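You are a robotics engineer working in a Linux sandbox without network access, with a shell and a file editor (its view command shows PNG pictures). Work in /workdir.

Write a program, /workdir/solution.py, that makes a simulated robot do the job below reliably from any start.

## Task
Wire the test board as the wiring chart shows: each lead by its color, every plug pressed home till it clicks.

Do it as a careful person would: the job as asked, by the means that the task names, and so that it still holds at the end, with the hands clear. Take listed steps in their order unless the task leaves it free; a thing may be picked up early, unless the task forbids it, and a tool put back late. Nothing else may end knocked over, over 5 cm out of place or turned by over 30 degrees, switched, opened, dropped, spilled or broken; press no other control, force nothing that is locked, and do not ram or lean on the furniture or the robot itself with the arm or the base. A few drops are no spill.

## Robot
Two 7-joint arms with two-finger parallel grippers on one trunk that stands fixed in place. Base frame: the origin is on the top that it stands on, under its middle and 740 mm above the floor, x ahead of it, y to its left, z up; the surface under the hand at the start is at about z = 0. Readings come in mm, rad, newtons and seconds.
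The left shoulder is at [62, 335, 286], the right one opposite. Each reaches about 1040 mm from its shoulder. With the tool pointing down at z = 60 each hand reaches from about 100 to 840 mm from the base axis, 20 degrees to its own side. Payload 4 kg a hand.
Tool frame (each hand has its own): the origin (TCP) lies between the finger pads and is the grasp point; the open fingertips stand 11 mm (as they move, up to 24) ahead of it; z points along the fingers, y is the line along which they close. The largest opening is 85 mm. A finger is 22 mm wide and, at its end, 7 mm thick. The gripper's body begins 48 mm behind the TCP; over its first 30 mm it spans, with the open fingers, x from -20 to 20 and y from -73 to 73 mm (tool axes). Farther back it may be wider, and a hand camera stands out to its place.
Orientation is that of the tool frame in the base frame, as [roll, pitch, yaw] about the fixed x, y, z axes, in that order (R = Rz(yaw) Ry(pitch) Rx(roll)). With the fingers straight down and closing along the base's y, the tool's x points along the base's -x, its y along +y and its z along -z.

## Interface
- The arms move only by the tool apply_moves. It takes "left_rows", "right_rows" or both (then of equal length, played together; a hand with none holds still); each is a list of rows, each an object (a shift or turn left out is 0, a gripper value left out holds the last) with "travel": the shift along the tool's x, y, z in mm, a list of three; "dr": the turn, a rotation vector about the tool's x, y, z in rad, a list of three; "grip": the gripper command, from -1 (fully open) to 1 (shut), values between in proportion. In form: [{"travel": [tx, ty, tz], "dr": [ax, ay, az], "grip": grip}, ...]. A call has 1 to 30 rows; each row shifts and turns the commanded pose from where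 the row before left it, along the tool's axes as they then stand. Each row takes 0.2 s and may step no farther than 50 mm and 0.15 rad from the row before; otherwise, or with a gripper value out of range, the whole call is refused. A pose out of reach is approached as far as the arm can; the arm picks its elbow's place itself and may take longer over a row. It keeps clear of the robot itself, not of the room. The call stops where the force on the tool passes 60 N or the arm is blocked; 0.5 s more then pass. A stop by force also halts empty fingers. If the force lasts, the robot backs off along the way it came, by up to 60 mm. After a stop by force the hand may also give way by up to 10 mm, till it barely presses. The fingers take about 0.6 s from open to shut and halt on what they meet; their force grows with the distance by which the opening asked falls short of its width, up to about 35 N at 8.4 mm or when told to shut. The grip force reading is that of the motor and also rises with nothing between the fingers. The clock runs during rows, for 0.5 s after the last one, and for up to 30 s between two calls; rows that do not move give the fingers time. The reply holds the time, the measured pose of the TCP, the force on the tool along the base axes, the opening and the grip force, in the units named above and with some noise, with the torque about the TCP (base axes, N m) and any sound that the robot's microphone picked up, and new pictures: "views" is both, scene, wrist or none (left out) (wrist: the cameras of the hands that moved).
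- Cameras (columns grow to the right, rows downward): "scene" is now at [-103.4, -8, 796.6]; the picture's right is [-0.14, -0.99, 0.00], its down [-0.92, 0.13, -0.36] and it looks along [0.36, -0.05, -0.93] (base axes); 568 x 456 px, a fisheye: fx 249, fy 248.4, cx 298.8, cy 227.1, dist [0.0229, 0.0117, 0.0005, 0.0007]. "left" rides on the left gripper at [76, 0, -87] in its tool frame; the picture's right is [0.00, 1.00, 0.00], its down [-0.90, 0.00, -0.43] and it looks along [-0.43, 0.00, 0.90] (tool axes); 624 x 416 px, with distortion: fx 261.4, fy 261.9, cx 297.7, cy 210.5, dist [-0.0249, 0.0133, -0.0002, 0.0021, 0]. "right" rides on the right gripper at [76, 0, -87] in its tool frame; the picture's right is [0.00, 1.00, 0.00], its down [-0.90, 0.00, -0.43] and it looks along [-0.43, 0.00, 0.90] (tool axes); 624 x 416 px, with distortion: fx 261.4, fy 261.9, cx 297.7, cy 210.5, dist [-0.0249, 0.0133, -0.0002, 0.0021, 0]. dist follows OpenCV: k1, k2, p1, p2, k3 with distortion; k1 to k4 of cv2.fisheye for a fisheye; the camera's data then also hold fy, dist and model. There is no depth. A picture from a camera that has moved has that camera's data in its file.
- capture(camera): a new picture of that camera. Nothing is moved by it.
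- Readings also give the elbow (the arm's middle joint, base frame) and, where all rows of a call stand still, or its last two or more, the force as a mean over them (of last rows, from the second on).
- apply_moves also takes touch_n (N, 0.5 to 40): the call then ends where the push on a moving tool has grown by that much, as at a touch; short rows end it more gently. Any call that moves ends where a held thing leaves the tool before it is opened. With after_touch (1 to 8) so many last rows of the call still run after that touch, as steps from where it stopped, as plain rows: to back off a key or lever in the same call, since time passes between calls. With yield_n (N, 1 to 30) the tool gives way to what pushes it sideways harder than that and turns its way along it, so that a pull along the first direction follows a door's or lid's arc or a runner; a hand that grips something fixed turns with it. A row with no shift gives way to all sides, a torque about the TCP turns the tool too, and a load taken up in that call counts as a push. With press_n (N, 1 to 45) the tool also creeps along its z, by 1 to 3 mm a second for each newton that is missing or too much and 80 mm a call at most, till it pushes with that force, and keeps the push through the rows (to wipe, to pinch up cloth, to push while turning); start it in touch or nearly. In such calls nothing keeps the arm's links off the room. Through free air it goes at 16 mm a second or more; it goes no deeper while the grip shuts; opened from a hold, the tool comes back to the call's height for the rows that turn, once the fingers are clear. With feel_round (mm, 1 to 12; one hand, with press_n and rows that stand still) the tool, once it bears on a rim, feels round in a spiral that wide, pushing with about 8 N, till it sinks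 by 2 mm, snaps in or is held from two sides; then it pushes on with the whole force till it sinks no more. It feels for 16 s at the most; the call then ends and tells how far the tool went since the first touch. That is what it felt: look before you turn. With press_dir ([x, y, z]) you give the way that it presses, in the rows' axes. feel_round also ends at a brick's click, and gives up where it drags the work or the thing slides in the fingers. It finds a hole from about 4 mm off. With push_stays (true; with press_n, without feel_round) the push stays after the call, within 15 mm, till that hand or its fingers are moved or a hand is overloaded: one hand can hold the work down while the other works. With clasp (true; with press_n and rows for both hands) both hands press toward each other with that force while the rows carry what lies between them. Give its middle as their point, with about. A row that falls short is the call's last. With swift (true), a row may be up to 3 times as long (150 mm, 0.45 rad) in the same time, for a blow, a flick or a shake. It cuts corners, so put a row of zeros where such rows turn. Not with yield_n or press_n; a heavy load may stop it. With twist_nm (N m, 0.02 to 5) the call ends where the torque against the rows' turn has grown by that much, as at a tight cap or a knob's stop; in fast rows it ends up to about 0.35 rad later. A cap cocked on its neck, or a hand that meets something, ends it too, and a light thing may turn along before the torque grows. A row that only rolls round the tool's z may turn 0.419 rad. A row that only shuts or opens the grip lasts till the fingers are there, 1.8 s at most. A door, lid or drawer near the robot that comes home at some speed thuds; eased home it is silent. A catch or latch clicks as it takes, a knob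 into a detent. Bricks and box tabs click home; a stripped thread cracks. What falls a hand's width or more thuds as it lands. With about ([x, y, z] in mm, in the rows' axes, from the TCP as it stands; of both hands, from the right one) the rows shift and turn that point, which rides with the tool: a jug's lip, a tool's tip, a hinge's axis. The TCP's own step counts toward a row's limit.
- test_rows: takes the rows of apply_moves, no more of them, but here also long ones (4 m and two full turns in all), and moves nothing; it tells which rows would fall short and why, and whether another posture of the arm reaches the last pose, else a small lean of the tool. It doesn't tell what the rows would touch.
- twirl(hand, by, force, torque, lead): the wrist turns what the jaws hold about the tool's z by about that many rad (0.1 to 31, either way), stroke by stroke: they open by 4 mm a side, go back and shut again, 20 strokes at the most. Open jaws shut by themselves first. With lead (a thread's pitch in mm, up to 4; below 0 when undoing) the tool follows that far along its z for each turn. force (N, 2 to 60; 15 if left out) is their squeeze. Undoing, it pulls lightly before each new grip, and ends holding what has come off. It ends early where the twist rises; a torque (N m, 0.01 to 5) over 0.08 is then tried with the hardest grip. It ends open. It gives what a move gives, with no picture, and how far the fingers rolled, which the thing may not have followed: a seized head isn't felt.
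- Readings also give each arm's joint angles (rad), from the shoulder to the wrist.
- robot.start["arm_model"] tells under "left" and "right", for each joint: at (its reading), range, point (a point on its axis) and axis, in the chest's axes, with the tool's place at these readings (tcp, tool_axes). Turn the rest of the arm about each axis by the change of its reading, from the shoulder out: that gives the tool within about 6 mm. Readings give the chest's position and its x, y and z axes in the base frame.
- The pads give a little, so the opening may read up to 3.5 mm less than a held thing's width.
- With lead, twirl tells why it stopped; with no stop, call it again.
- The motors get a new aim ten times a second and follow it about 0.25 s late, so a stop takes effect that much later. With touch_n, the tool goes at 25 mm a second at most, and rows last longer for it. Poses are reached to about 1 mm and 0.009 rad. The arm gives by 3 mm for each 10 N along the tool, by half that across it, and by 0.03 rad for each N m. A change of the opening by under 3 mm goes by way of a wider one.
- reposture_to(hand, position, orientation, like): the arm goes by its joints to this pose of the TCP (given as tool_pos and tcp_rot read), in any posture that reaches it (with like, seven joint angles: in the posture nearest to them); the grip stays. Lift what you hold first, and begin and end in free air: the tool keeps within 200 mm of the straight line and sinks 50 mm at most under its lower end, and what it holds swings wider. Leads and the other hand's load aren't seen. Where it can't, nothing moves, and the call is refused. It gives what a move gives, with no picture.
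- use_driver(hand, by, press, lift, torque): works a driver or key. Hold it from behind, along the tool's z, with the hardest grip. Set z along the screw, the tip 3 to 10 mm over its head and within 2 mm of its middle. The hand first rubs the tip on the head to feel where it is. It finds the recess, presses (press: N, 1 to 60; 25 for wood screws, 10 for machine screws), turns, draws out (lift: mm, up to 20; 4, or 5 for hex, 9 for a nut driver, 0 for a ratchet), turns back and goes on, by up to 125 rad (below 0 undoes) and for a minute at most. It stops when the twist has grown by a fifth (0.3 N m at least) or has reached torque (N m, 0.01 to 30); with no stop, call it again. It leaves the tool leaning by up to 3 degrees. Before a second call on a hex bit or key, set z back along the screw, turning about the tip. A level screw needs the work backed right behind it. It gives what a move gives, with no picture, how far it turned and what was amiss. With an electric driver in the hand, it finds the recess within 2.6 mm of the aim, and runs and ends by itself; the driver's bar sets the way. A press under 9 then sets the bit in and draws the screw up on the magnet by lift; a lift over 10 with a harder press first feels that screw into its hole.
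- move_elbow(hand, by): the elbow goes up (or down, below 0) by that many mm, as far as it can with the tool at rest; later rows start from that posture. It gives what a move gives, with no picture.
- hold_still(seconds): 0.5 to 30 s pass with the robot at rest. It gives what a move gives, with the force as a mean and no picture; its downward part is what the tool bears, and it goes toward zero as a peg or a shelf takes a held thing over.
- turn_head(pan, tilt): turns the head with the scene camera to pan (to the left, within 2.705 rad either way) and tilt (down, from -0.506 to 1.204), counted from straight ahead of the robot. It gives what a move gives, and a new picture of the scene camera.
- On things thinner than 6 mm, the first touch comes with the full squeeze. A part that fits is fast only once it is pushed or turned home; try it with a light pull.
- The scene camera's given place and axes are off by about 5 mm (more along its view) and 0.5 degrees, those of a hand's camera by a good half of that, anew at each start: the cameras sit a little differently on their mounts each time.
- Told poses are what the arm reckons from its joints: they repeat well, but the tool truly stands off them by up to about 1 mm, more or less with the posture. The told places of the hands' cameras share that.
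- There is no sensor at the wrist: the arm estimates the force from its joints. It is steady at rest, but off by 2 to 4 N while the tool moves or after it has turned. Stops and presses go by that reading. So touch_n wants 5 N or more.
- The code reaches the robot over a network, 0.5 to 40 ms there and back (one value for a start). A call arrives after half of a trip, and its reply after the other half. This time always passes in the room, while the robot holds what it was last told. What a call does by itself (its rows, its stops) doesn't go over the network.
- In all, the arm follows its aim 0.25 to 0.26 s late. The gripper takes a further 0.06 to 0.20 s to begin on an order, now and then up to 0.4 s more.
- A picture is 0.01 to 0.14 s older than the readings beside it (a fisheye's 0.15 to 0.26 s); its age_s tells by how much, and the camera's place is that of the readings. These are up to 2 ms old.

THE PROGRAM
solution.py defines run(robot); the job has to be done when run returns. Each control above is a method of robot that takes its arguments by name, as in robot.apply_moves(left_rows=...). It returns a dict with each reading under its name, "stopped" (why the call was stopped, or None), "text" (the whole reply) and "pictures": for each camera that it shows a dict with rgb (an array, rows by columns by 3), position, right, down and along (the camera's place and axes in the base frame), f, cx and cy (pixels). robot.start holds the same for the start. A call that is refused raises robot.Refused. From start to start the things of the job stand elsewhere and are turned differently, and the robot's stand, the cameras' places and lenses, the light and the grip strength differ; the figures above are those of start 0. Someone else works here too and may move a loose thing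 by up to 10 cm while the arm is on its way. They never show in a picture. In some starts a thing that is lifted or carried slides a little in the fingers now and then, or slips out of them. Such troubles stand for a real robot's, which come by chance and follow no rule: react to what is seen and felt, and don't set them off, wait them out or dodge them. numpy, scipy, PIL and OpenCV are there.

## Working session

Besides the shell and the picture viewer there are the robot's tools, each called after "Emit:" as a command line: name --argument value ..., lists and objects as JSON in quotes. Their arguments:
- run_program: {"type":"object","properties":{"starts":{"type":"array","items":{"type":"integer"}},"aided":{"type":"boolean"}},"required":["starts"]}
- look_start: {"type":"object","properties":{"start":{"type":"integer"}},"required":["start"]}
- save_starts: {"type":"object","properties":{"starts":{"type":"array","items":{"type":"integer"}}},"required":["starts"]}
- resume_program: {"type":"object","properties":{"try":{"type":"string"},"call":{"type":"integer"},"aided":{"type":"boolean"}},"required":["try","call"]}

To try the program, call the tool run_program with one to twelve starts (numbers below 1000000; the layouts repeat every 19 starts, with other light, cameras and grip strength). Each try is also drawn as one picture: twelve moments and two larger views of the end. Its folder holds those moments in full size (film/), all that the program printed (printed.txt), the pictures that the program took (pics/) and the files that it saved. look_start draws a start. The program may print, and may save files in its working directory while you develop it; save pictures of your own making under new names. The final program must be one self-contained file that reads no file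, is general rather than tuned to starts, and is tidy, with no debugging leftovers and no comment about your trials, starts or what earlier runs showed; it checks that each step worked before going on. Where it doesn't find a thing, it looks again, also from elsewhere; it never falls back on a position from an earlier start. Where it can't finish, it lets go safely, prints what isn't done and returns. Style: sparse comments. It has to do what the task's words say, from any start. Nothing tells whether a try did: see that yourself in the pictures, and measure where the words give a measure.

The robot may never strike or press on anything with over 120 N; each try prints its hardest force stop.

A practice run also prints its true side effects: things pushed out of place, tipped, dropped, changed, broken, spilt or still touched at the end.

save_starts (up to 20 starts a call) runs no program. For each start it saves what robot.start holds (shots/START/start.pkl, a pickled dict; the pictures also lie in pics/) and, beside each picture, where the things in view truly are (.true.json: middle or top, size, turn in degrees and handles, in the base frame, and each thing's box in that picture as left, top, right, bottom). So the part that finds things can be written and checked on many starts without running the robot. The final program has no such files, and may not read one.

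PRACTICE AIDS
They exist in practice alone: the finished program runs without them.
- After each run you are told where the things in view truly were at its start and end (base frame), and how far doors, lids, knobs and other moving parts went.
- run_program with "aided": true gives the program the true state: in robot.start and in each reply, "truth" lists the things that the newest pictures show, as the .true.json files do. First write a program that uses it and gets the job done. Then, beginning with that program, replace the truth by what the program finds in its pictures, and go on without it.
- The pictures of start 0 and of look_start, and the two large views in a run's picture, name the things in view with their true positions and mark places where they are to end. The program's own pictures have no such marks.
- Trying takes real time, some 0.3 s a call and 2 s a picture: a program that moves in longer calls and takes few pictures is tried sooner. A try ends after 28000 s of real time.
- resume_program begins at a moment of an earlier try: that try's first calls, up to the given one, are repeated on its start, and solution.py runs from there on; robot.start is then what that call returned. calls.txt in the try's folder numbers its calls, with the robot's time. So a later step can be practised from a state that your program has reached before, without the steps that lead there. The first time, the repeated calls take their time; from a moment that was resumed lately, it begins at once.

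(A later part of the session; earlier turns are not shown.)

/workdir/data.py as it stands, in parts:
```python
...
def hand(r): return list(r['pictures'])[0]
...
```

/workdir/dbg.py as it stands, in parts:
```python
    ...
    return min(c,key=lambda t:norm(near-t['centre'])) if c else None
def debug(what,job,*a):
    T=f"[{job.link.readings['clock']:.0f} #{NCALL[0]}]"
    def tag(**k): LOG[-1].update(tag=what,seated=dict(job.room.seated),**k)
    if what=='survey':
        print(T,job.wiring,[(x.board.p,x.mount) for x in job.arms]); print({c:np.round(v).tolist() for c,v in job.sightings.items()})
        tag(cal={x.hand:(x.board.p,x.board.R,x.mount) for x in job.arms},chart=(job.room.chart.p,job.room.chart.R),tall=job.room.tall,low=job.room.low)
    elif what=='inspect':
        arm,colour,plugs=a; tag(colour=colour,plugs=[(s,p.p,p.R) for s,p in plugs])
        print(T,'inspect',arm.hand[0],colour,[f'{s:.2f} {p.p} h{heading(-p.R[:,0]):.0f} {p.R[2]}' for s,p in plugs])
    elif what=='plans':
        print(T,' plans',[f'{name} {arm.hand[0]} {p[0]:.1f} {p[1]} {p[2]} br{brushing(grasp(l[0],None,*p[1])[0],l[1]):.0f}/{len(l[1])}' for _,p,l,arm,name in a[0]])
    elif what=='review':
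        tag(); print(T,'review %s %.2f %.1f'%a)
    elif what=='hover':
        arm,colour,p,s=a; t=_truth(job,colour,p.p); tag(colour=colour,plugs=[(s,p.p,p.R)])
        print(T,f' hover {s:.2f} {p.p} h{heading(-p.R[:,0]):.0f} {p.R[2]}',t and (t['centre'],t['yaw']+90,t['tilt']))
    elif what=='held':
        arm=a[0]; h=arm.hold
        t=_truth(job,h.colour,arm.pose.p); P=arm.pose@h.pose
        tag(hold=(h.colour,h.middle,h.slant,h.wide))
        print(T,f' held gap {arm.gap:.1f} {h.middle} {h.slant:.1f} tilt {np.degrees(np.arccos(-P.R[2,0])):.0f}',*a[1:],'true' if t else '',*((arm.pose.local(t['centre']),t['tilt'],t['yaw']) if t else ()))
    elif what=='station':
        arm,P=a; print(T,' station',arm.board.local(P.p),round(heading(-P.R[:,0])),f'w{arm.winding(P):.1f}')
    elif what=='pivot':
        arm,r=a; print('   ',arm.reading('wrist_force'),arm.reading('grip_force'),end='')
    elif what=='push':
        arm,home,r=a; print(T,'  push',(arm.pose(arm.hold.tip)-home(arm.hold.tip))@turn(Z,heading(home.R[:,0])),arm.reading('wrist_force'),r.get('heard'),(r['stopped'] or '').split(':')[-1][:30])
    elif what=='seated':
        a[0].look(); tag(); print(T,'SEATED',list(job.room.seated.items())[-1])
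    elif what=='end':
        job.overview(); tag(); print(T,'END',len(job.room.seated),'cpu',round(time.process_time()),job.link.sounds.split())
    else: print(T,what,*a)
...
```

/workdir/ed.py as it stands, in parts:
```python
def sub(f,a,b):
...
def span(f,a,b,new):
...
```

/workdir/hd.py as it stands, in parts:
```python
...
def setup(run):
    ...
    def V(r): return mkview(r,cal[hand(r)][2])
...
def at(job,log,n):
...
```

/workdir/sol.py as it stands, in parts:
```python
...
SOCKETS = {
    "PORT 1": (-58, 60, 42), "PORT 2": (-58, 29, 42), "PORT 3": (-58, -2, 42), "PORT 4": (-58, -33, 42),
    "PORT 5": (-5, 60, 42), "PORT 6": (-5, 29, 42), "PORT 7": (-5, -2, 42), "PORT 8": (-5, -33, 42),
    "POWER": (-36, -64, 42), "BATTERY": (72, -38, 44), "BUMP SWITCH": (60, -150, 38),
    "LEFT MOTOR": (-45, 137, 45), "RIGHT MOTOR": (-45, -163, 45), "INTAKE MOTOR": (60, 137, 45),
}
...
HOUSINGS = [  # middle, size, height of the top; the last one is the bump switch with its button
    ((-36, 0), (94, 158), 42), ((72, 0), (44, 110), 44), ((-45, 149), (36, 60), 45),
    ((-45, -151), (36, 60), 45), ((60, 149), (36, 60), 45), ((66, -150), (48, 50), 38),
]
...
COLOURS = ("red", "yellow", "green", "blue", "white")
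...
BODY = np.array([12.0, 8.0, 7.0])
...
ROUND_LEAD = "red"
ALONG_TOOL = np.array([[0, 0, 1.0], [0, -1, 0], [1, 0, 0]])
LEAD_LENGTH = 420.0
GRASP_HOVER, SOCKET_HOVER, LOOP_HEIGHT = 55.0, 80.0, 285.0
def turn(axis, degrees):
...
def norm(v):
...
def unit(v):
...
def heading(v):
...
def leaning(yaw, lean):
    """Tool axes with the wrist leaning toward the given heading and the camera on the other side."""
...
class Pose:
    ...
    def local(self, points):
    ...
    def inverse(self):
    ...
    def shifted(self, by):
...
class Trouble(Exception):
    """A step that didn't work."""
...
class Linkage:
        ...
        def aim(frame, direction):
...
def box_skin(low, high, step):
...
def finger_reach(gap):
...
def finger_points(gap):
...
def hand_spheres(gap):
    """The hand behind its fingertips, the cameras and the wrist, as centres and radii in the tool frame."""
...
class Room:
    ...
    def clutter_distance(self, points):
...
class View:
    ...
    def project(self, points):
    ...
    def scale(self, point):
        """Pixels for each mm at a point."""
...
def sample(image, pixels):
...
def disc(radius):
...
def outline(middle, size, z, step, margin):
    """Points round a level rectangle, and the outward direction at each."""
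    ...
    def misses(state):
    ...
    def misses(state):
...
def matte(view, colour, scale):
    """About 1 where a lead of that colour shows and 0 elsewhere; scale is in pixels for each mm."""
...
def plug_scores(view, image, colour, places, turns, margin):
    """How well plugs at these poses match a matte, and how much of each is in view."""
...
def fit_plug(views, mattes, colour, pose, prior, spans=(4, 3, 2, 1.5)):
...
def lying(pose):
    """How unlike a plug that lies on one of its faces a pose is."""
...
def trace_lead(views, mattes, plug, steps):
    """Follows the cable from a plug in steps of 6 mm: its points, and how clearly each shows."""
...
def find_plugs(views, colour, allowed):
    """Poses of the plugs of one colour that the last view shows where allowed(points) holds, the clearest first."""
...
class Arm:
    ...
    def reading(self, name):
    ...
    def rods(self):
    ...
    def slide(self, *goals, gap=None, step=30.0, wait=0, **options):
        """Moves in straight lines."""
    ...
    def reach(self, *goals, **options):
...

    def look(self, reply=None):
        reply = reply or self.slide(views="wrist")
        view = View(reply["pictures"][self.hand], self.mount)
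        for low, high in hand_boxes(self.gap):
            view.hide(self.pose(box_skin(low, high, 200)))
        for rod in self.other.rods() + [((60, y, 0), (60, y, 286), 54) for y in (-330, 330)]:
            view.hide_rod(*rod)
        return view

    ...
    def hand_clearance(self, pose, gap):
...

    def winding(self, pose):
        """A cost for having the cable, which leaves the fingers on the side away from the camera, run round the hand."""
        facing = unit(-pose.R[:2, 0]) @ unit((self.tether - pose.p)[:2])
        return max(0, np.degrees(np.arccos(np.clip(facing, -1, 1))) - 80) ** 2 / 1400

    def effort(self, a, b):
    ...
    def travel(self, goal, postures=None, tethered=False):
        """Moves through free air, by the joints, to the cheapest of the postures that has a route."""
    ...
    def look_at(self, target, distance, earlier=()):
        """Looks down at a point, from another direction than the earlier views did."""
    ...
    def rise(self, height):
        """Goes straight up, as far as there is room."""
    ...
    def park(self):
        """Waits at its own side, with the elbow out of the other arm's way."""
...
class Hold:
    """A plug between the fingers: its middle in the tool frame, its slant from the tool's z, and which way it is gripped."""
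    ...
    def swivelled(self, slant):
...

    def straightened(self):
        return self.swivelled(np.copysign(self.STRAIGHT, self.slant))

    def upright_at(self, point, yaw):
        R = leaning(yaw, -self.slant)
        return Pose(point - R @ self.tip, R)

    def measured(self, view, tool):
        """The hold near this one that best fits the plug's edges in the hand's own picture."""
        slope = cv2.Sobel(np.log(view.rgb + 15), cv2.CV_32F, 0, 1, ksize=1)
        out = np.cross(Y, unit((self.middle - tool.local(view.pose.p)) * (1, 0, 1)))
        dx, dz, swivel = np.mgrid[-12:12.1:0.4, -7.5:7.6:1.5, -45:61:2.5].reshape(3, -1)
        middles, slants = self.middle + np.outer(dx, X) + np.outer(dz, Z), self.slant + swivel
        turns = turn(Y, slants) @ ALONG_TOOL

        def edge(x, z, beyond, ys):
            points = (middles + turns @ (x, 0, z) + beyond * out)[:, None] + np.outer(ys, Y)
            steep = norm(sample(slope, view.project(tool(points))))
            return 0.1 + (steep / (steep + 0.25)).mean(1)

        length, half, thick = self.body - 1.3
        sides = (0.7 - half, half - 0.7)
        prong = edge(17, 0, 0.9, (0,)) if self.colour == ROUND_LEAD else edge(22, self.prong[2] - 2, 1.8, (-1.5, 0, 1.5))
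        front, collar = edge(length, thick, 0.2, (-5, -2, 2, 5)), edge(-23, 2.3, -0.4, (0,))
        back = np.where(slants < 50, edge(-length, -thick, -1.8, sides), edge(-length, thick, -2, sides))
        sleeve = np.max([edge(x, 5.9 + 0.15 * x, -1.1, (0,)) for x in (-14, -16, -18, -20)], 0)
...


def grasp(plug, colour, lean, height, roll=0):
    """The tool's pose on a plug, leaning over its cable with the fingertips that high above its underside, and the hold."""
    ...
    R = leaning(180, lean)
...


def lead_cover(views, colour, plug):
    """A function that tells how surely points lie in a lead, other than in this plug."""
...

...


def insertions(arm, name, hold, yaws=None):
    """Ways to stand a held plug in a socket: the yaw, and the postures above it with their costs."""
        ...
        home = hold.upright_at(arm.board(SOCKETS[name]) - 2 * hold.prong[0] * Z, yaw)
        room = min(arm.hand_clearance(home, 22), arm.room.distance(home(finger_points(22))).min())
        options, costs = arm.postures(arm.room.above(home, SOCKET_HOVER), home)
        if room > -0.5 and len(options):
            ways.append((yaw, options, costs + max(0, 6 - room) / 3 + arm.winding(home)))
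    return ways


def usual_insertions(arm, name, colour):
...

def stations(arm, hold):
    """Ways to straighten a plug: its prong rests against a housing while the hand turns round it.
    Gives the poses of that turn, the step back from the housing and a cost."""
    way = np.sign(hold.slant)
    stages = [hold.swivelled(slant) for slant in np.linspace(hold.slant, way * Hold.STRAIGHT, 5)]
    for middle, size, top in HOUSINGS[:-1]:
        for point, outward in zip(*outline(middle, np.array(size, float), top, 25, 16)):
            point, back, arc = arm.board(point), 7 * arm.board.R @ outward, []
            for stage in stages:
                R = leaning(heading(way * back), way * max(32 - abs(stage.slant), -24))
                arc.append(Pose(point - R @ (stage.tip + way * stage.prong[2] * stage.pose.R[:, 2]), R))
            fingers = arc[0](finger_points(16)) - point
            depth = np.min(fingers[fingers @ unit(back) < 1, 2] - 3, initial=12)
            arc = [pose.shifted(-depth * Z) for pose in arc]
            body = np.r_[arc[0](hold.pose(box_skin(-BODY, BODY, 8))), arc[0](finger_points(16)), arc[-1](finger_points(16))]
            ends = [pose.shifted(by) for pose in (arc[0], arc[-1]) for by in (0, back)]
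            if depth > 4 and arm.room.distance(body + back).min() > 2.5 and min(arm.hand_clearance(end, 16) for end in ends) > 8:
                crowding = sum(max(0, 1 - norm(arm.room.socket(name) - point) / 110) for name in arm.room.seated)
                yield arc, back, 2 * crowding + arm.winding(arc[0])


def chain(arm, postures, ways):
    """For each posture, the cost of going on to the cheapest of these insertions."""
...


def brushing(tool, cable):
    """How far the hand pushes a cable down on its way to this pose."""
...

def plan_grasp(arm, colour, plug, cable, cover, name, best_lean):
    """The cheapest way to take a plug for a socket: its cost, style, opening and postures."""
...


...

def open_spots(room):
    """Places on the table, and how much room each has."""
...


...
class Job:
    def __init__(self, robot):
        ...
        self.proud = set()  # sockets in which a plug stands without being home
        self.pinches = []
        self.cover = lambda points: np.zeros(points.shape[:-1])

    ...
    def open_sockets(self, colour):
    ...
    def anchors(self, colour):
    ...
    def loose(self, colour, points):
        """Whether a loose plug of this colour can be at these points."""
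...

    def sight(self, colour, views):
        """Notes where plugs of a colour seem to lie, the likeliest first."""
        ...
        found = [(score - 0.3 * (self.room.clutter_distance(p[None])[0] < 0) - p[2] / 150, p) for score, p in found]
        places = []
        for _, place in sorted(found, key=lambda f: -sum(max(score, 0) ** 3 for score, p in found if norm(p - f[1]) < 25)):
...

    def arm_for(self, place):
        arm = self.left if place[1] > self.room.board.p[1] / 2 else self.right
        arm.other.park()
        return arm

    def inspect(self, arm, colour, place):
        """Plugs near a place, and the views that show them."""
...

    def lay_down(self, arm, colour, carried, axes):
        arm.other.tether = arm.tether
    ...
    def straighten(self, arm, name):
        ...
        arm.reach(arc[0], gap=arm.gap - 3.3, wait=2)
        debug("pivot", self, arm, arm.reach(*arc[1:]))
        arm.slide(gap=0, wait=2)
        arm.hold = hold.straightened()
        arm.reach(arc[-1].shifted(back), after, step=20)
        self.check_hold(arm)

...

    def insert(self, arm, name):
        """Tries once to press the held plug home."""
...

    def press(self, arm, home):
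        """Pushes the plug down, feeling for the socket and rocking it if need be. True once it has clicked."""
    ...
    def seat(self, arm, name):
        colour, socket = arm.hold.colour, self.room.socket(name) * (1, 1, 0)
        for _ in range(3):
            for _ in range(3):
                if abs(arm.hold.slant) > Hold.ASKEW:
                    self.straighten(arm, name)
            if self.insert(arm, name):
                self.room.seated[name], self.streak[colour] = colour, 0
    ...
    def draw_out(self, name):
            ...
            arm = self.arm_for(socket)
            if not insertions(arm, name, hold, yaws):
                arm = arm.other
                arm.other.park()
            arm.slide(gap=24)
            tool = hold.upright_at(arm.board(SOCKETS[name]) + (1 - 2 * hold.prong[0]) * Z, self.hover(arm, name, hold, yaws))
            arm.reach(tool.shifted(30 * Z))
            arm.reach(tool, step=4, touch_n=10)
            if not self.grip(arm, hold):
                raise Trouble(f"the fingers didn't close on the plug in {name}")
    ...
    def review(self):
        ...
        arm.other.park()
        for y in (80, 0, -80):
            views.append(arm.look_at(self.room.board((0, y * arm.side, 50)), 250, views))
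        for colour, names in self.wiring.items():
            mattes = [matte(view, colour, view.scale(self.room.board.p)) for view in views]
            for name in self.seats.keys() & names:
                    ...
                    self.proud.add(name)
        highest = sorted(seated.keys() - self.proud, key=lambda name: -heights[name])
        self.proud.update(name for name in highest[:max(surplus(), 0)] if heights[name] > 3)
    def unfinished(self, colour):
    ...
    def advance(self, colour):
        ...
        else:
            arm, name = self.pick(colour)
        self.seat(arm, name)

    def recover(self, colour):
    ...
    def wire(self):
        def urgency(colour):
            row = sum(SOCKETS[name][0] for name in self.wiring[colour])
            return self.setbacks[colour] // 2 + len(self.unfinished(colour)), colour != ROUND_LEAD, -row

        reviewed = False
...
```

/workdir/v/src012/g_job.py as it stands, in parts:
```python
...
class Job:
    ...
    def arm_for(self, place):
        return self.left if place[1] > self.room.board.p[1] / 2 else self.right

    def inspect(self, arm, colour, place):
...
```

```bash
cd /workdir && cat > p1.py <<'E'
from ed import *
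# ---- hold measurement
span('plan','    def straightened(self):','    def upright_at','''    def straightened(self):
        return self.swivelled(self.STRAIGHT)

''')
span('plan','    def measured(self, view, tool):','def grasp(','''    def measured(self, view, tool, trust):
        """The hold that best fits the plug's edges in the hand's own picture; trust draws it toward this one."""
        down, across = (cv2.Sobel(np.log(view.rgb + 15), cv2.CV_32F, *way, ksize=1) for way in ((0, 1), (1, 0)))
        out = np.cross(Y, unit((self.middle - tool.local(view.pose.p)) * (1, 0, 1)))
        dx, dz, slants = np.mgrid[-12:12.1:0.4, -6:6.1:1.5, -30:86:2.5].reshape(3, -1)
        middles, turns = self.middle + np.outer(dx, X) + np.outer(dz, Z), turn(Y, slants) @ ALONG_TOOL

        def shown(image, x, z, beyond, ys):
            return sample(image, view.project(tool((middles + turns @ (x, 0, z) + beyond * out)[:, None] + np.outer(ys, Y))))

        def edge(*where, slope=down):
            steep = norm(shown(slope, *where))
            return 0.1 + (steep / (steep + 0.25)).mean(1)

        length, half, thick = self.body - 1.3
        if self.colour == ROUND_LEAD:
            tip, stem = edge(18.5, 0, 1.9, (0,)), edge(17, 0, 0, (-2.5, 2.5), slope=across)
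        else:
            _, y, z = self.prong - (0, 0.5, 1)
            tip, stem = edge(24, z, 0, (-1.5, 0, 1.5)), edge(21, z, -1, (-y, y), slope=across)
        front, ridge = edge(length, thick, 0.2, (-5, -2, 2, 5)), edge(-length, thick, -0.5, (-5, 5))
        sides, collar = (0.7 - half, half - 0.7), edge(-23, 2.3, -0.4, (0,))
        back = np.where(slants < 50, edge(-length, -thick, -1.8, sides), edge(-length, thick, -2, sides))
        sleeve = np.max([edge(x, 5.9 + 0.15 * x, -1.1, (0,)) for x in range(-20, -13, 2)], 0)
        face = np.max([edge(x, self.body[2], -1, (0,)) for x in range(-8, 5, 2)], 0)
        beside_cable = shown(matte(view, self.colour, 2), -27, 0, -1, (-3.2, 3.2)).mean(1) * (self.colour != "white")
        fit = np.log(front * back * collar * (tip * stem * ridge) ** 0.4) - 0.8 * sleeve - face - 2 * beside_cable
        k = (fit - (dx / 8) ** 2 - (dz / 4) ** 2 - trust * np.hypot(1, (slants - self.slant) / 15)).argmax()
        return Hold(self.colour, middles[k], slants[k], self.wide)


''')
span('plan','def lead_cover(','def insertions(','')
span('plan','def stations(','def chain(','''def stations(arm, hold):
    """Ways to straighten a plug: its prong rests against a housing while the hand turns round it.
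    Gives the poses of that turn, the step back from the housing and a cost."""
    stages = [hold.swivelled(slant) for slant in np.linspace(hold.slant, Hold.STRAIGHT, 5)]
    for middle, size, top in HOUSINGS[:-1]:
        for point, outward in zip(*outline(middle, np.array(size, float), top, 25, 16)):
            point, back, arc = arm.board(point), 7 * arm.board.R @ outward, []
            for stage in stages:
                R = leaning(heading(back), max(32 - stage.slant, -24))
                arc.append(Pose(point - R @ (stage.tip + stage.prong[2] * stage.pose.R[:, 2]), R))
            fingers = arc[0](finger_points(16)) - point
            depth = np.min(fingers[fingers @ unit(back) < 1, 2] - 3, initial=12)
            arc = [pose.shifted(-depth * Z) for pose in arc]
            body = np.r_[arc[0](hold.pose(box_skin(-BODY, BODY, 8))), arc[0](finger_points(16)), arc[-1](finger_points(16))]
            ends = [pose.shifted(by) for pose in (arc[0], arc[-1]) for by in (0, back)]
            if depth > 4 and arm.room.distance(body + back).min() > 2.5 and min(arm.hand_clearance(end, 16) for end in ends) > 8:
                crowding = sum(max(0, 1 - norm(arm.room.socket(name) - point) / 110) for name in arm.room.seated)
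                yield arc, back, 2 * crowding + arm.winding(arc[0])


''')
span('plan','def plan_grasp(','def open_spots(','''def plan_grasp(arm, end, name, best_lean):
    """The cheapest way to take a plug for a socket: its cost, style, opening and postures."""
    onward, plans = usual_insertions(arm, name, end.colour), []
    for lean, height in product((54, 46, 38, 30, 22), (1.3, 5)) if onward else ():
        tool, _ = grasp(end.plug, end.colour, lean, height)
        hover = arm.room.above(tool, GRASP_HOVER)
        options, costs = arm.postures(hover, tool)
        for gap in (32, 26, 22) if len(options) else ():
            leeway = arm.leeway(tool, gap)
            if leeway < 0.5 or arm.hand_clearance(hover, gap) < 8:
                continue
            centres, radii = hand_spheres(gap)
            clutter = (arm.room.clutter_distance(tool(centres)) - radii).min()
            cost = (abs(lean - best_lean) / 16 + (height > 2) + (32 - gap) ** 2 / 60 + max(0, 5 - leeway) / 4
                    + np.clip(4 - clutter, 0, 8) / 6 + end.crowding(tool, (gap, 18)) + brushing(tool, end.cable) / 20)
            ahead = costs + chain(arm, options, onward)
            plans.append((cost + (0.2 * arm.effort(arm.q, options) + ahead).min(), (lean, height), gap, (options, 3 * ahead)))
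    return min(plans, key=lambda plan: plan[0], default=None)


def plan_tow(arm, end, tried):
    """The cheapest way to pinch a plug in a tight place, or its cable: the cost, pose, opening and postures."""
    cable, plans = np.r_[end.plug([(-23, 0, 0)]), end.cable[:End.OWN]], []
    spots = [(end.plug.p + 9 * Z, end.plug.R[:, 0], (30, 23), 0.5)]
    spots += [(cable[k], cable[k - 1] - cable[k + 1], (36, 24, 13), k / 6) for k in range(1, len(cable) - 2, 2)]
    for (spot, along, gaps, cost), flip, lean in product(spots, (0, 180), (0, 20, -20, 40)):
        R = leaning(heading(-along) + flip, lean)
        deepest = Pose(spot - R @ (-8 * np.sign(lean), 0, finger_reach(10)) - min(14, spot[2] - 1) * Z, R)
        options, costs = arm.postures(arm.room.above(deepest, GRASP_HOVER), deepest)
        for narrower, gap in enumerate(gaps) if len(options) else ():
            for raised in np.arange(0, min(14, spot[2] - 1) + 0.1, 2):
                tool = deepest.shifted(raised * Z)
                if arm.leeway(tool, gap) > 0 and (leeway := arm.leeway(tool.shifted(5 * Z), gap)) > 1.5:
                    doubt = narrower / 2 + abs(lean - 5) / 30 + max(0, 4 - leeway) / 3 + brushing(tool, end.cable) / 20
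                    doubt += end.crowding(tool, range(gap, 0, -12)) + sum(3 * (norm(tool.p - place) < 10) for place in tried)
                    plans.append((cost + doubt + (0.2 * arm.effort(arm.q, options) + costs).min(), tool, gap, (options, costs)))
                    break
    return min(plans, key=lambda plan: plan[0], default=None)


''')
sub('plan','''        room = min(arm.hand_clearance(home, 22), arm.room.distance(home(finger_points(22))).min())
        options, costs = arm.postures(arm.room.above(home, SOCKET_HOVER), home)
        if room > -0.5 and len(options):
            ways.append((yaw, options, costs + max(0, 6 - room) / 3 + arm.winding(home)))''','''        leeway = arm.leeway(home, 22)
        options, costs = arm.postures(arm.room.above(home, SOCKET_HOVER), home)
        if leeway > -0.5 and len(options):
            ways.append((yaw, options, costs + max(0, 6 - leeway) / 3 + arm.winding(home)))''')
sub('arm','''    def winding(self, pose):''','''    def leeway(self, pose, gap):
        return min(self.hand_clearance(pose, gap), self.room.distance(pose(finger_points(gap))).min())

    def winding(self, pose):''')
# ---- a lead's loose end
s=open('src/d_plug.py').read()
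open('src/d_plug.py','w').write(s+'''

class End:
    """A lead's loose end as some views show it: the plug, its cable and the other leads round it."""
    OWN = 16

    def __init__(self, views, colour, plug):
        self.views, self.colour, self.plug = views, colour, plug
        self.mattes = {c: [matte(view, c, view.scale(plug.p)) for view in views] for c in COLOURS}
        cable, shows = trace_lead(views, self.mattes[colour], plug, 30)
        self.cable = cable[np.cumsum(shows < 0.4) < 6]
        self.own = [np.zeros_like(view.open) for view in views]
        for view, own in zip(views, self.own):
            for low, high in (((-13.5, -9.3, -8.3), (13.5, 9.3, 8.3)), ((-30, -4, -4), (0, 4, 4)), ((0, -8, -6), (26, 8, 6))):
                cv2.fillConvexPoly(own, cv2.convexHull(np.int32(view.project(plug(box_skin(low, high, 99))).round())), 1)
            line = np.int32(view.project(np.r_[plug([(-23, 0, 0)]), self.cable[:self.OWN]]).round())
            cv2.polylines(own, [line], False, 1, int(min(8 * view.scale(plug.p), 30)) + 1)
            own[:] = cv2.dilate(own, disc(1))

    def cover(self, points):
        """How surely points lie in a lead, other than in this end."""
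        votes, seen = [], []
        for k, (view, own) in enumerate(zip(self.views, self.own)):
            pixels, sees = view.project(points), view.sees(points)
            behind = sample(own, pixels) > 0.5
            shows = np.array([sample(self.mattes[c][k], pixels) > 0.5 for c in COLOURS])
            votes.append(np.where(sees, np.where(behind, 0.4, shows), 1))
            seen.append(sees & ~behind)
        return np.min(votes, 0).max(0) * np.any(seen, 0)

    def crowding(self, tool, gaps):
        """A cost for leads that lie where the fingers are at these openings."""
        fingers = tool(np.concatenate([finger_points(gap) for gap in gaps]))
        return min(self.cover(np.r_[fingers, fingers + 6 * Z]).sum() / 4, 7)

    def overlying(self):
        """The colours of the leads that lie across this one."""
        path = np.r_[self.plug([(-12, 0, 0), (-18, 0, 0), (-23, 0, 0)]), self.cable]
        points, counts = np.linspace(path[:-1], path[1:], 4, endpoint=False), dict.fromkeys(COLOURS, 0)
        for k, view in enumerate(self.views):
            aside = unit(np.cross(np.diff(path, axis=0), path[1:] - view.pose.p))
            own = np.max([sample(self.mattes[self.colour][k], view.project(points + d * aside)) for d in range(-2, 3)], 0)
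            gaps = points[(own < 0.4) & view.sees(points)]
            for colour in COLOURS if len(gaps) else ():
                counts[colour] += min((sample(self.mattes[colour][k], view.project(gaps)) > 0.6).sum(), 2)
        return {colour for colour, count in counts.items() if count > 2}

    def follow(self, view):
        """Finds the plug again in a closer view; True if it shows there."""
        def score(pose):
            (match,), (seen,) = plug_scores(view, image, self.colour, pose.p[None], pose.R[None], 1.8)
            return match / max(seen, 0.7)

        def level(pose):
            return np.r_[lying(pose), pose.p[2] - old.p[2]]

        old, image = self.plug, matte(view, self.colour, view.scale(self.plug.p))
        best = fit_plug(self.views + [view], self.mattes[self.colour] + [image], self.colour, old, lying)
        if score(best) < 0.9:
            x, y, yaw = np.mgrid[-21:22:3, -21:22:3, -40:41:10].reshape(3, -1)
            places, turns = old.p + np.outer(x, X) + np.outer(y, Y), turn(Z, yaw) @ old.R
            k = (plug_scores(view, image, self.colour, places, turns, 3.0)[0] - np.hypot(x, y) / 150).argmax()
            moved = fit_plug([view], [image], self.colour, Pose(places[k], turns[k]), level)
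            best = moved if score(moved) > score(best) + 0.08 else best
        debug("follow", None, best.p - old.p, score(best))
        if score(best) > 0.45:
            self.plug = best
        return self.plug is best
''')
# ---- job
sub('job','''        self.pinches = []
''','''        self.above = {colour: set() for colour in COLOURS}  # leads seen to lie on each lead
        self.misses, self.pinches = [], []  # where grasps failed, and where leads were towed from
''')
span('job','    def sight(self, colour, views):','        places = []','''    def merit(self, score, place):
        """A plug's score, less where other things lay from the start."""
        return score - 0.2 * (self.room.clutter_distance(place[None])[0] < 6)

    def missed(self, place):
        return sum(norm(place - miss) < 20 for miss in self.misses)

    def sight(self, colour, views):
        """Notes where plugs of a colour seem to lie, the likeliest first."""
        found = [(self.merit(score, pose.p) - pose.p[2] / 150, pose.p)
                 for view in views for score, pose in find_plugs([view], colour, lambda p: self.loose(colour, p))]
''')
span('job','    def inspect(self, arm, colour, place):','    def lay_down(','''    def inspect(self, colour, place):
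        """Plugs near a place with their merits, and the views that show them."""
        def found(views, radius):
            plugs = find_plugs(views, colour, lambda p: self.loose(colour, p) & (norm(p - place) < radius))
            return sorted(((self.merit(score, pose.p), pose) for score, pose in plugs), key=lambda plug: -plug[0])

        arm, views = self.arm_for(place), []
        arm.other.park()
        for distance, enough in ((250, np.inf), (210, 0.7), (230, 0.5)):
            views.append(arm.look_at(place, distance, views))
            plugs = found(views, 170) if views[1:] else []
            debug("inspect", self, arm, colour, plugs)
            if plugs and plugs[0][0] > enough and sum(view.sees(plugs[0][1].p) for view in views) > 1:
                return [plug for plug in plugs if plug[0] > max(0.5, 0.72 * plugs[0][0])][:len(self.open_sockets(colour))], views
            rough = found(views[-1:], 220)
            if rough and rough[0][0] > 0.4:
                place = rough[0][1].p if norm(rough[0][1].p - place) > 50 else place
            elif views[1:] and not (plugs and plugs[0][0] > 0.35):
                break
        return [], views

    def locate(self, colour):
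        """The loose ends of a lead. A doubtful find counts only after a look everywhere else."""
        finds, searched = [], False
        while all(certainty < 0.7 for certainty, *_ in finds) and (self.sightings[colour] or not searched):
            if not self.sightings[colour]:
                searched = True
                self.search(colour)
                continue
            place = self.sightings[colour].pop(0)
            if (all(norm(place - anchor) < LEAD_LENGTH + 60 for anchor in self.anchors(colour))
                    and all(norm(place - plugs[0][1].p) > 50 for _, plugs, _ in finds)):
                with suppress(Trouble):
                    plugs, views = self.inspect(colour, place)
                    finds += [(merit - 0.08 * min(self.missed(plug.p), 2), plugs, views) for merit, plug in plugs[:1]]
        if not finds:
            raise Trouble("no loose plug of it is to be seen")
        _, plugs, views = max(finds, key=lambda find: find[0])
        self.sightings[colour] = [plug.p for _, plug in plugs]
        return [End(views, colour, plug) for _, plug in plugs]

    def search(self, colour):
        views = []
        for side, (x, y, distance) in product((1, -1), ((-170, 380, 340), (30, 340, 340), (-190, 120, 340), (-30, 90, 250), (60, 120, 250))):
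            place = self.room.board((x, y * side, 0))
            if all(norm(place - anchor) < LEAD_LENGTH for anchor in self.anchors(colour)):
                with suppress(Trouble):
                    self.arm_for(place).other.park()
                    views.append(self.arm_for(place).look_at(place, distance + 20 * (self.setbacks[colour] % 3), views[-1:]))
        self.sight(colour, views)
        debug("search", self, colour, np.round(self.sightings[colour]).tolist())

    def pick(self, colour, ends):
        """Takes up a plug and gives the arm and its socket. One that no hand can take is towed into the open."""
        place = ends[0].plug.p
        self.left.tether = self.right.tether = (self.anchors(colour) + [ends[-1].plug.p])[0]
        names, plans = sorted(self.open_sockets(colour), key=lambda name: norm(self.room.socket(name) - place)), []
        for rank, (name, arm) in enumerate(product(names, (self.arm_for(place), self.arm_for(place).other))):
            for end in ends if all(plan[0] > 6 for _, plan, *_ in plans) else ():
                if plan := plan_grasp(arm, end, name, 48 - 13 * (self.streak[colour] % 3)):
                    plan = plan[0] + 3 * self.missed(end.plug.p), *plan[1:]
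                    plans.append((plan[0] + 1.5 * rank + norm(end.plug.p - self.room.socket(name)) / 40, plan, end, arm, name))
        debug("plans", self, plans)
        if all(plan[0] > 7.5 for _, plan, *_ in plans) and self.tow(ends, min([plan[0] for _, plan, *_ in plans] + [np.inf])):
            raise Trouble("its plug had to be moved to where a hand can take it")
        if not plans:
            self.streak[colour] += 1
            raise Trouble("no hand can get at its plug")
        _, (_, style, gap, postures), end, arm, name = min(plans, key=lambda plan: plan[0])
        self.cover = end.cover
        self.misses.append(end.plug.p)
        arm.other.park()
        arm.slide(gap=gap)
        arm.travel(self.room.above(grasp(end.plug, colour, *style)[0], GRASP_HOVER), postures)
        self.close_on(arm, end, *style)
        self.misses.pop()
        self.sightings[colour] = [other.plug.p for other in ends if other is not end] + [end.plug.p]
        arm.rise(self.room.above(arm.aim, 65).p[2])
        self.check_hold(arm, 1.0)
        return arm, name

    def close_on(self, arm, end, lean, height):
        """Goes down on a plug, following it if it stirs, and grips it. One that lies on an edge is tried again with the hand rolled."""
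        def aimed(roll=0):
            tool, hold = grasp(end.plug, end.colour, lean, 5.5 if roll else height, roll)
            if arm.leeway(tool, arm.gap) < -1.5 or not len(arm.postures(tool)[0]):
                raise Trouble("the hand has no room at the plug")
            return tool, hold

        for above in (GRASP_HOVER, 22):
            if not end.follow(arm.look(arm.reach(aimed()[0].shifted(above * Z), wait=2, views="wrist"))) and above > 22:
                raise Trouble("the plug is no longer where it was")
            debug("hover", self, arm, end.colour, end.plug, 0)
        for _ in range(3):
            tool, hold = aimed()
            arm.lower(tool, 4)
            end.follow(arm.look())
            debug("hover", self, arm, end.colour, end.plug, 0)
            if abs((end.plug.p - tool(hold.middle)) @ end.plug.R[:, 0]) < 3:
                break
            arm.slide(arm.aim.shifted(4 * Z))
        likelier = np.copysign(22, np.sin(4 * np.arctan2(*end.plug.R[2, 1:])))
        rolls = [likelier, -likelier]
        while not self.grip(arm, tool, hold):
            debug("regrip", self, rolls, arm.gap)
            if not rolls or not 17 < arm.gap < 23:
                raise Trouble("the fingers didn't close on the plug's sides")
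            arm.slide(gap=27, wait=2)
            tool, hold = aimed(rolls.pop(0))
            arm.reach(tool.shifted(6 * Z))
            arm.lower(tool, 4)

    def grip(self, arm, tool, hold):
        """Closes softly, and squeezes only if no more than a plug's width is between the fingers."""
        arm.slide(gap=14.5, wait=4)
        if arm.gap < 17.4:
            arm.slide(gap=0, wait=2)
        if 12.5 < arm.gap < 17.2:
            arm.hold = Hold(hold.colour, arm.pose.local(tool(hold.middle)) * (1, 0, 1), hold.slant, arm.gap > 15.1)
        return arm.hold

    def check_hold(self, arm, trust=0.4):
        arm.hold = arm.hold.measured(arm.look(), arm.pose, trust)
        debug("held", self, arm)

    def tow(self, ends, limit):
        """Moves a plug to open table, if there is a way that costs less than the limit."""
        plans = [(plan[0] + (arm is not self.arm_for(end.plug.p)), *plan[1:], arm, end)
                 for arm, end in product(self.arms, ends) if (plan := plan_tow(arm, end, self.pinches))]
        if all(plan[0] >= limit for plan in plans):
            return False
        _, tool, gap, postures, arm, end = min(plans, key=lambda plan: plan[0])
        debug("tow", self, arm.hand, round(_, 1), tool.p, gap, tool.R[:, 2], end.plug.local(tool((0, 0, 20))))
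        self.cover = end.cover
        self.pinches.append(tool.p)
        arm.other.park()
        arm.slide(gap=gap)
        arm.travel(self.room.above(tool, GRASP_HOVER), postures)
        before = end.plug.p
        end.follow(arm.look(arm.reach(tool.shifted(35 * Z), wait=2, views="wrist")))
        following = tool.shifted((end.plug.p - before) * (1, 1, 0))
        tool = following if arm.leeway(following.shifted(5 * Z), gap) > 1.5 else tool
        arm.reach(tool.shifted(30 * Z))
        arm.lower(tool.shifted(-3 * Z), 16)
        arm.slide(arm.aim.shifted((finger_reach(10) - finger_reach(gap)) * Z), gap=min(gap - 4, 12), wait=4)
        if arm.gap > 17.4:
            raise Trouble("the fingers closed on more than its lead")
        arm.slide(gap=0, wait=3)
        debug("pinched", self, arm.pose.p - tool.p, arm.reading("finger_gap"), arm.look() and "")
        if arm.gap < 0.3:
            raise Trouble("the fingers missed its cable")
        carried, axes = arm.pose.inverse() @ end.plug, arm.aim.R
        arm.rise(self.room.above(tool, 65).p[2])
        self.lay_down(arm, end.colour, carried, axes)
        return True

''')
sub('job','''        arm = self.left if place[1] > self.room.board.p[1] / 2 else self.right
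        arm.other.park()
        return arm
''','''        return self.left if place[1] > self.room.board.p[1] / 2 else self.right
''')
sub('job','''            if not insertions(arm, name, hold, yaws):
                arm = arm.other
                arm.other.park()
''','''            arm = arm if insertions(arm, name, hold, yaws) else arm.other
            arm.other.park()
''')
sub('job','''            arm.reach(tool, step=4, touch_n=10)
            if not self.grip(arm, hold):''','''            arm.lower(tool, 5)
            if not self.grip(arm, tool, hold):''')
sub('arm','''    def look(self, reply=None):''','''    def lower(self, goal, tolerance):
        """Goes down gently, and eases off anything that it touches."""
        touched = self.slide(goal, step=5, touch_n=10)["stopped"]
        if self.pose.gap(goal)[0] > tolerance:
            raise Trouble("the fingers met something above the plug")
        if touched:
            self.slide(self.aim.shifted(0.7 * Z))

    def look(self, reply=None):''')
span('job','''        debug("pivot", self, arm, arm.reach(*arc[1:]))''','''        arm.reach(arc[-1].shifted(back), after''','''        arm.slide(*arc[1:])
        arm.hold = hold.straightened()
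        for _ in range(2):
            lag = (arm.pose(arm.hold.tip) - arc[-1](arm.hold.tip)) @ unit(back)
            debug("pivot", self, arm, lag)
            if 1.2 < lag < 9:
                arm.slide(arm.aim.shifted(-0.9 * lag * unit(back)), step=1)
        arm.slide(gap=0, wait=2)
''')
sub('job','''        arm.reach(arc[-1].shifted(back), after, step=20)
''','''        arm.reach(arc[-1].shifted(back), after, step=12)
''')
span('job','    def insert(self, arm, name):','    def press(','''    def insert(self, arm, name, aside):
        """Tries once to press the held plug home. Coming in low from aside pushes a stray cable off the socket."""
        socket, depth = arm.board(SOCKETS[name]), 2 * arm.hold.prong[0]
        yaw, hover = self.hover(arm, name, arm.hold), arm.aim
        self.check_hold(arm)
        if abs(arm.hold.slant) < Hold.ASKEW + 6:
            shifts = [arm.board.R @ aside * sign for sign in (1, -1)]
            shift = next((s for s in shifts if arm.leeway(arm.hold.upright_at(socket + s, yaw), 16) > 2), np.zeros(3))
            arm.reach(arm.hold.upright_at(socket + shift + 16 * Z, yaw), step=20)
            self.check_hold(arm, 1.0)
            if shift.any():
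                arm.slide(*(arm.hold.upright_at(socket + share * shift + 2 * Z, yaw) for share in (1, -0.3)), step=3, touch_n=8)
            arm.reach(arm.hold.upright_at(socket + (3 if shift.any() else 7) * Z, yaw))
            self.seats[name] = yaw, arm.hold.wide
            if self.press(arm, arm.hold.upright_at(socket - depth * Z, yaw)):
                return True
            arm.rise(hover.p[2])
            self.check_hold(arm, 0.2)
        return False

''')
sub('job','''        for _ in range(3):
            for _ in range(3):
                if abs(arm.hold.slant) > Hold.ASKEW:
                    self.straighten(arm, name)
            if self.insert(arm, name):''','''        for attempt, aside in enumerate((0 * X, 14 * X, 0 * X, 16 * Y)):
            if attempt == 2:
                arm.hold = arm.hold.swivelled(max(arm.hold.slant, 40))
            for _ in range(3):
                if arm.hold.slant > Hold.ASKEW:
                    self.straighten(arm, name)
            if self.insert(arm, name, aside):''')
sub('job','''        for y in (80, 0, -80):
            views.append(arm.look_at(self.room.board((0, y * arm.side, 50)), 250, views))
        for colour, names in self.wiring.items():''','''        for y in (80, 0, -80):
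            with suppress(Trouble):
                views.append(arm.look_at(self.room.board((0, y * arm.side, 50)), 250, views))
        for colour, names in self.wiring.items() if views[1:] else ():''')
sub('job',"highest = sorted(seated.keys() - self.proud,","highest = sorted(heights.keys() & seated.keys() - self.proud,")
sub('job','''        else:
            arm, name = self.pick(colour)
''','''        else:
            ends = self.locate(colour)
            overlying = set().union(*(end.overlying() for end in ends)) - self.above[colour]
            self.above[colour] |= overlying
            debug("over", self, colour, overlying)
            if any(self.unfinished(other) for other in overlying):
                return
            arm, name = self.pick(colour, ends)
''')
sub('job','''            return self.setbacks[colour] // 2 + len(self.unfinished(colour)), colour != ROUND_LEAD, -row
''','''            buried = any(other in pending and colour not in self.above[other] for other in self.above[colour])
            return self.setbacks[colour] // 3 + len(self.unfinished(colour)) + 2 * buried, colour != ROUND_LEAD, -row
''')
sub('dbg.py',"br{brushing(grasp(l[0],None,*p[1])[0],l[1]):.0f}/{len(l[1])}' for","cr{l.crowding(grasp(l.plug,None,*p[1])[0],(p[2],18)):.1f}/{len(l.cable)}' for")
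sub('dbg.py',"arm,r=a; print('   ',arm.reading('wrist_force'),arm.reading('grip_force'),end='')","arm,r=a; print('   ',arm.reading('wrist_force'),arm.reading('grip_force'),f'lag {r:.1f}',end='')")
sub('dbg.py','''def debug(what,job,*a):
''','''def debug(what,job,*a):
    if what=='follow': return print('(%s %.2f)'%a,end='')
    if what=='over' and not a[1]: return
''')
E
python3 p1.py && ./build.sh dbg.py && cat pr.sh && cat > t16.py <<'E'
from hd import *
import sol,glob,time
sol.debug=lambda *a:None
for f in sorted(x for p in sys.argv[1:] for x in glob.glob(f'runs/{p}*/log.pkl')):
    run=f.split('/')[1]; job,log,V=setup(run); views=[]; done=set()
    for i,r in enumerate(log):
        if r['tag']!='inspect': views=[]; continue
        views.append(V(r))
        if log[i+1]['tag']=='inspect' and log[i+1]['n']-r['n']<6 or not r['plugs'] or r['plugs'][0][0]<.55: continue
        vs=[v for v in views[-3:] if v.sees(r['plugs'][0][1])]; views=[]
        at(job,log,r['n']); c=r['colour']; key=(c,tuple(np.round(r['plugs'][0][1]/15)))
        if key in done or r['plugs'][0][1][1]>600: continue
        done.add(key)
        ends=[End(vs,c,Pose(p,R)) for s,p,R in r['plugs'][:len(job.open_sockets(c))] if s>.72*r['plugs'][0][0]]
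        arm=job.left if hand(r)=='left' else job.right; arm.other.rest=arm.other.rods()
        arm.tether=(job.anchors(c)+[ends[-1].plug.p])[0]; name=min(job.open_sockets(c),key=lambda n:norm(job.room.socket(n)-ends[0].plug.p))
        out=[]; best=99
        for e in ends:
            p=plan_grasp(arm,e,name,48); best=min(best,p[0] if p else 99)
            out.append(f"{''.join(sorted(x[0] for x in e.overlying()))}/{len(e.cable)} "+(f"{p[0]:.1f} {p[1][0]} {p[2]} cr{e.crowding(grasp(e.plug,None,*p[1])[0],(p[2],18)):.1f}" if p else '-'))
        if best>6:
            for e in ends:
                t0=time.process_time(); p=plan_tow(arm,e,[]); out.append(p and f"TOW {p[0]:.1f} {e.plug.local(p[1]((0,0,20)))} g{p[2]} {p[1].R[2]} cr{e.crowding(p[1],range(p[2],0,-12)):.1f} {time.process_time()-t0:.0f}s")
        if best>4 or any(e.overlying() for e in ends) or 'cr0.0' not in str(out): print(run[2:],r['n'],c,len(ends),out)
E
python3 t16.py 014
```

```text
#!/bin/bash
grep -v '^ *$' runs/$1/printed.txt | sed 's/  */ /g; s/\[ /[/g; s/ \]/]/g; s/the force on the tool changed/touch/; s/it sank and bears again, or i/sank/' | cut -c1-${2:-230} | tail -n +3
4_start0 59 red 2 ['/30 4.7 54 32 cr2.7', 'w/30 3.6 38 32 cr1.3']
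4_start0 94 red 1 ['w/30 1.8 46 32 cr0.0']
4_start0 173 red 1 ['w/20 1.0 46 32 cr0.0']
4_start0 219 blue 2 ['/30 3.3 46 32 cr0.3', '/30 4.3 54 32 cr1.0']
4_start1 307 yellow 2 ['/30 10.6 38 32 cr7.0', '/30 10.7 38 32 cr7.0', 'TOW 2.1 [-22.9  -0.5   1.1] g13 [ 0.3  0.  -0.9] cr0.1 1s', 'TOW 3.6 [-48.5  -0.6   5.7] g36 [ 0.  0. -1.] cr1.9 1s']
4_start1 322 yellow 2 ['/28 10.5 38 32 cr7.0', '/30 10.5 38 32 cr7.0', 'TOW 1.7 [-48.9  -5.6   7.3] g36 [ 0.  0. -1.] cr0.0 1s', 'TOW 2.1 [-22.8  -0.4   1.5] g13 [-0.3  0.  -0.9] cr0.0 1s']
4_start1 442 yellow 2 ['/30 5.0 38 26 cr0.9', 'b/30 10.1 38 22 cr5.1']
4_start14 94 red 1 ['/30 2.3 46 32 cr0.4']
4_start14 698 red 1 ['/30 6.0 30 32 cr0.0']
4_start3 58 red 2 ['/30 2.6 46 32 cr0.5', 'g/30 5.9 46 32 cr3.9']
4_start3 137 blue 2 ['y/30 2.5 46 32 cr0.0', '/30 2.6 46 32 cr0.0']
4_start3 290 yellow 2 ['b/30 3.5 38 32 cr0.0', '/30 3.2 46 32 cr0.0']
4_start3 403 green 1 ['/30 4.8 46 32 cr0.0']
4_start4 58 red 2 ['g/18 1.8 46 32 cr0.0', 'g/30 1.8 46 32 cr0.0']
4_start4 172 blue 1 ['y/30 1.6 46 32 cr0.0']
4_start4 221 white 2 ['/30 3.1 46 32 cr0.1', '/30 3.4 46 32 cr0.4']
4_start4 298 yellow 1 ['/30 -', 'TOW 2.6 [-61.4 -10.   -9.3] g36 [ 0.  0. -1.] cr0.7 1s']
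4_start4 327 yellow 2 ['/30 10.1 46 32 cr7.0', '/30 3.4 46 32 cr0.2']
4_start4 425 yellow 2 ['/30 5.2 38 26 cr0.0', '/27 4.5 22 32 cr0.0']
4_start6 100 red 1 ['/30 2.2 46 32 cr0.3']
4_start6 314 white 1 ['/23 -', 'TOW 3.0 [-4.3  0.5  2.1] g30 [ 0.6  0.  -0.8] cr0.8 1s']
4_start6 392 yellow 1 ['/30 -', 'TOW 2.0 [-23.8   0.1   4.1] g13 [ 0.3  0.  -0.9] cr0.0 2s']
4_start6 452 green 2 ['/30 -', '/30 -', None, None]
4_start8 58 red 2 ['/30 6.9 54 32 cr3.7', '/30 9.6 46 32 cr6.8', 'TOW 1.2 [-53.    0.1  -0.7] g36 [ 0.  0. -1.] cr0.0 1s', 'TOW 1.6 [-65.   -0.   -1.5] g36 [ 0.  0. -1.] cr0.0 1s']
4_start8 94 red 1 ['/30 8.5 54 32 cr6.7', 'TOW 1.6 [-26.8   0.1  -9.4] g24 [ 0.  0. -1.] cr0.5 1s']
4_start8 247 white 1 ['/30 8.5 46 32 cr7.0', 'TOW 0.8 [-37.7  -2.2  -6.7] g36 [ 0.  0. -1.] cr0.0 1s']
4_start8 289 yellow 2 ['/30 4.2 46 26 cr0.6', '/30 3.7 46 26 cr0.3']
4_start9 62 red 2 ['/30 3.3 46 26 cr0.7', '/30 6.0 46 32 cr4.1']
4_start9 98 red 1 ['/30 -', 'TOW 2.7 [-57.7   1.2   9.8] g36 [ 0.6  0.  -0.8] cr0.0 0s']
4_start9 140 red 1 ['/16 9.3 46 32 cr7.0', 'TOW 5.3 [-48.7   4.2   2.4] g13 [ 0.6  0.  -0.8] cr1.9 0s']
4_start9 238 blue 1 ['/25 10.8 46 32 cr7.0', 'TOW 2.7 [-58.8   3.4  -0.3] g36 [-0.3  0.  -0.9] cr0.6 1s']
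4_start9 409 yellow 2 ['/30 4.0 54 32 cr0.0', 'b/30 4.1 46 32 cr0.0']
4_start9 492 green 1 ['/30 -', 'TOW 2.0 [ 6.2  0.1 13.7] g23 [ 0.3  0.  -0.9] cr0.2 1s']
4_start9 573 blue 1 ['/22 10.1 46 32 cr7.0', 'TOW 7.9 [ 0.2  0.1 -0.7] g30 [ 0.  0. -1.] cr7.0 4s']
4_start9 681 green 2 ['/30 4.5 38 32 cr0.3', '/30 -']
4_start9 721 green 1 ['/27 -', 'TOW 3.3 [-76.7  14.4  -6.1] g36 [ 0.6  0.  -0.8] cr0.0 1s']
4_start9 752 green 1 ['/19 -', 'TOW 2.7 [-47.3  -2.9  -4.6] g36 [ 0.6  0.  -0.8] cr0.0 1s']
4_start9 833 green 1 ['/30 -', 'TOW 1.0 [-34.9   0.1   1.8] g36 [ 0.3  0.  -0.9] cr0.0 1s']
```

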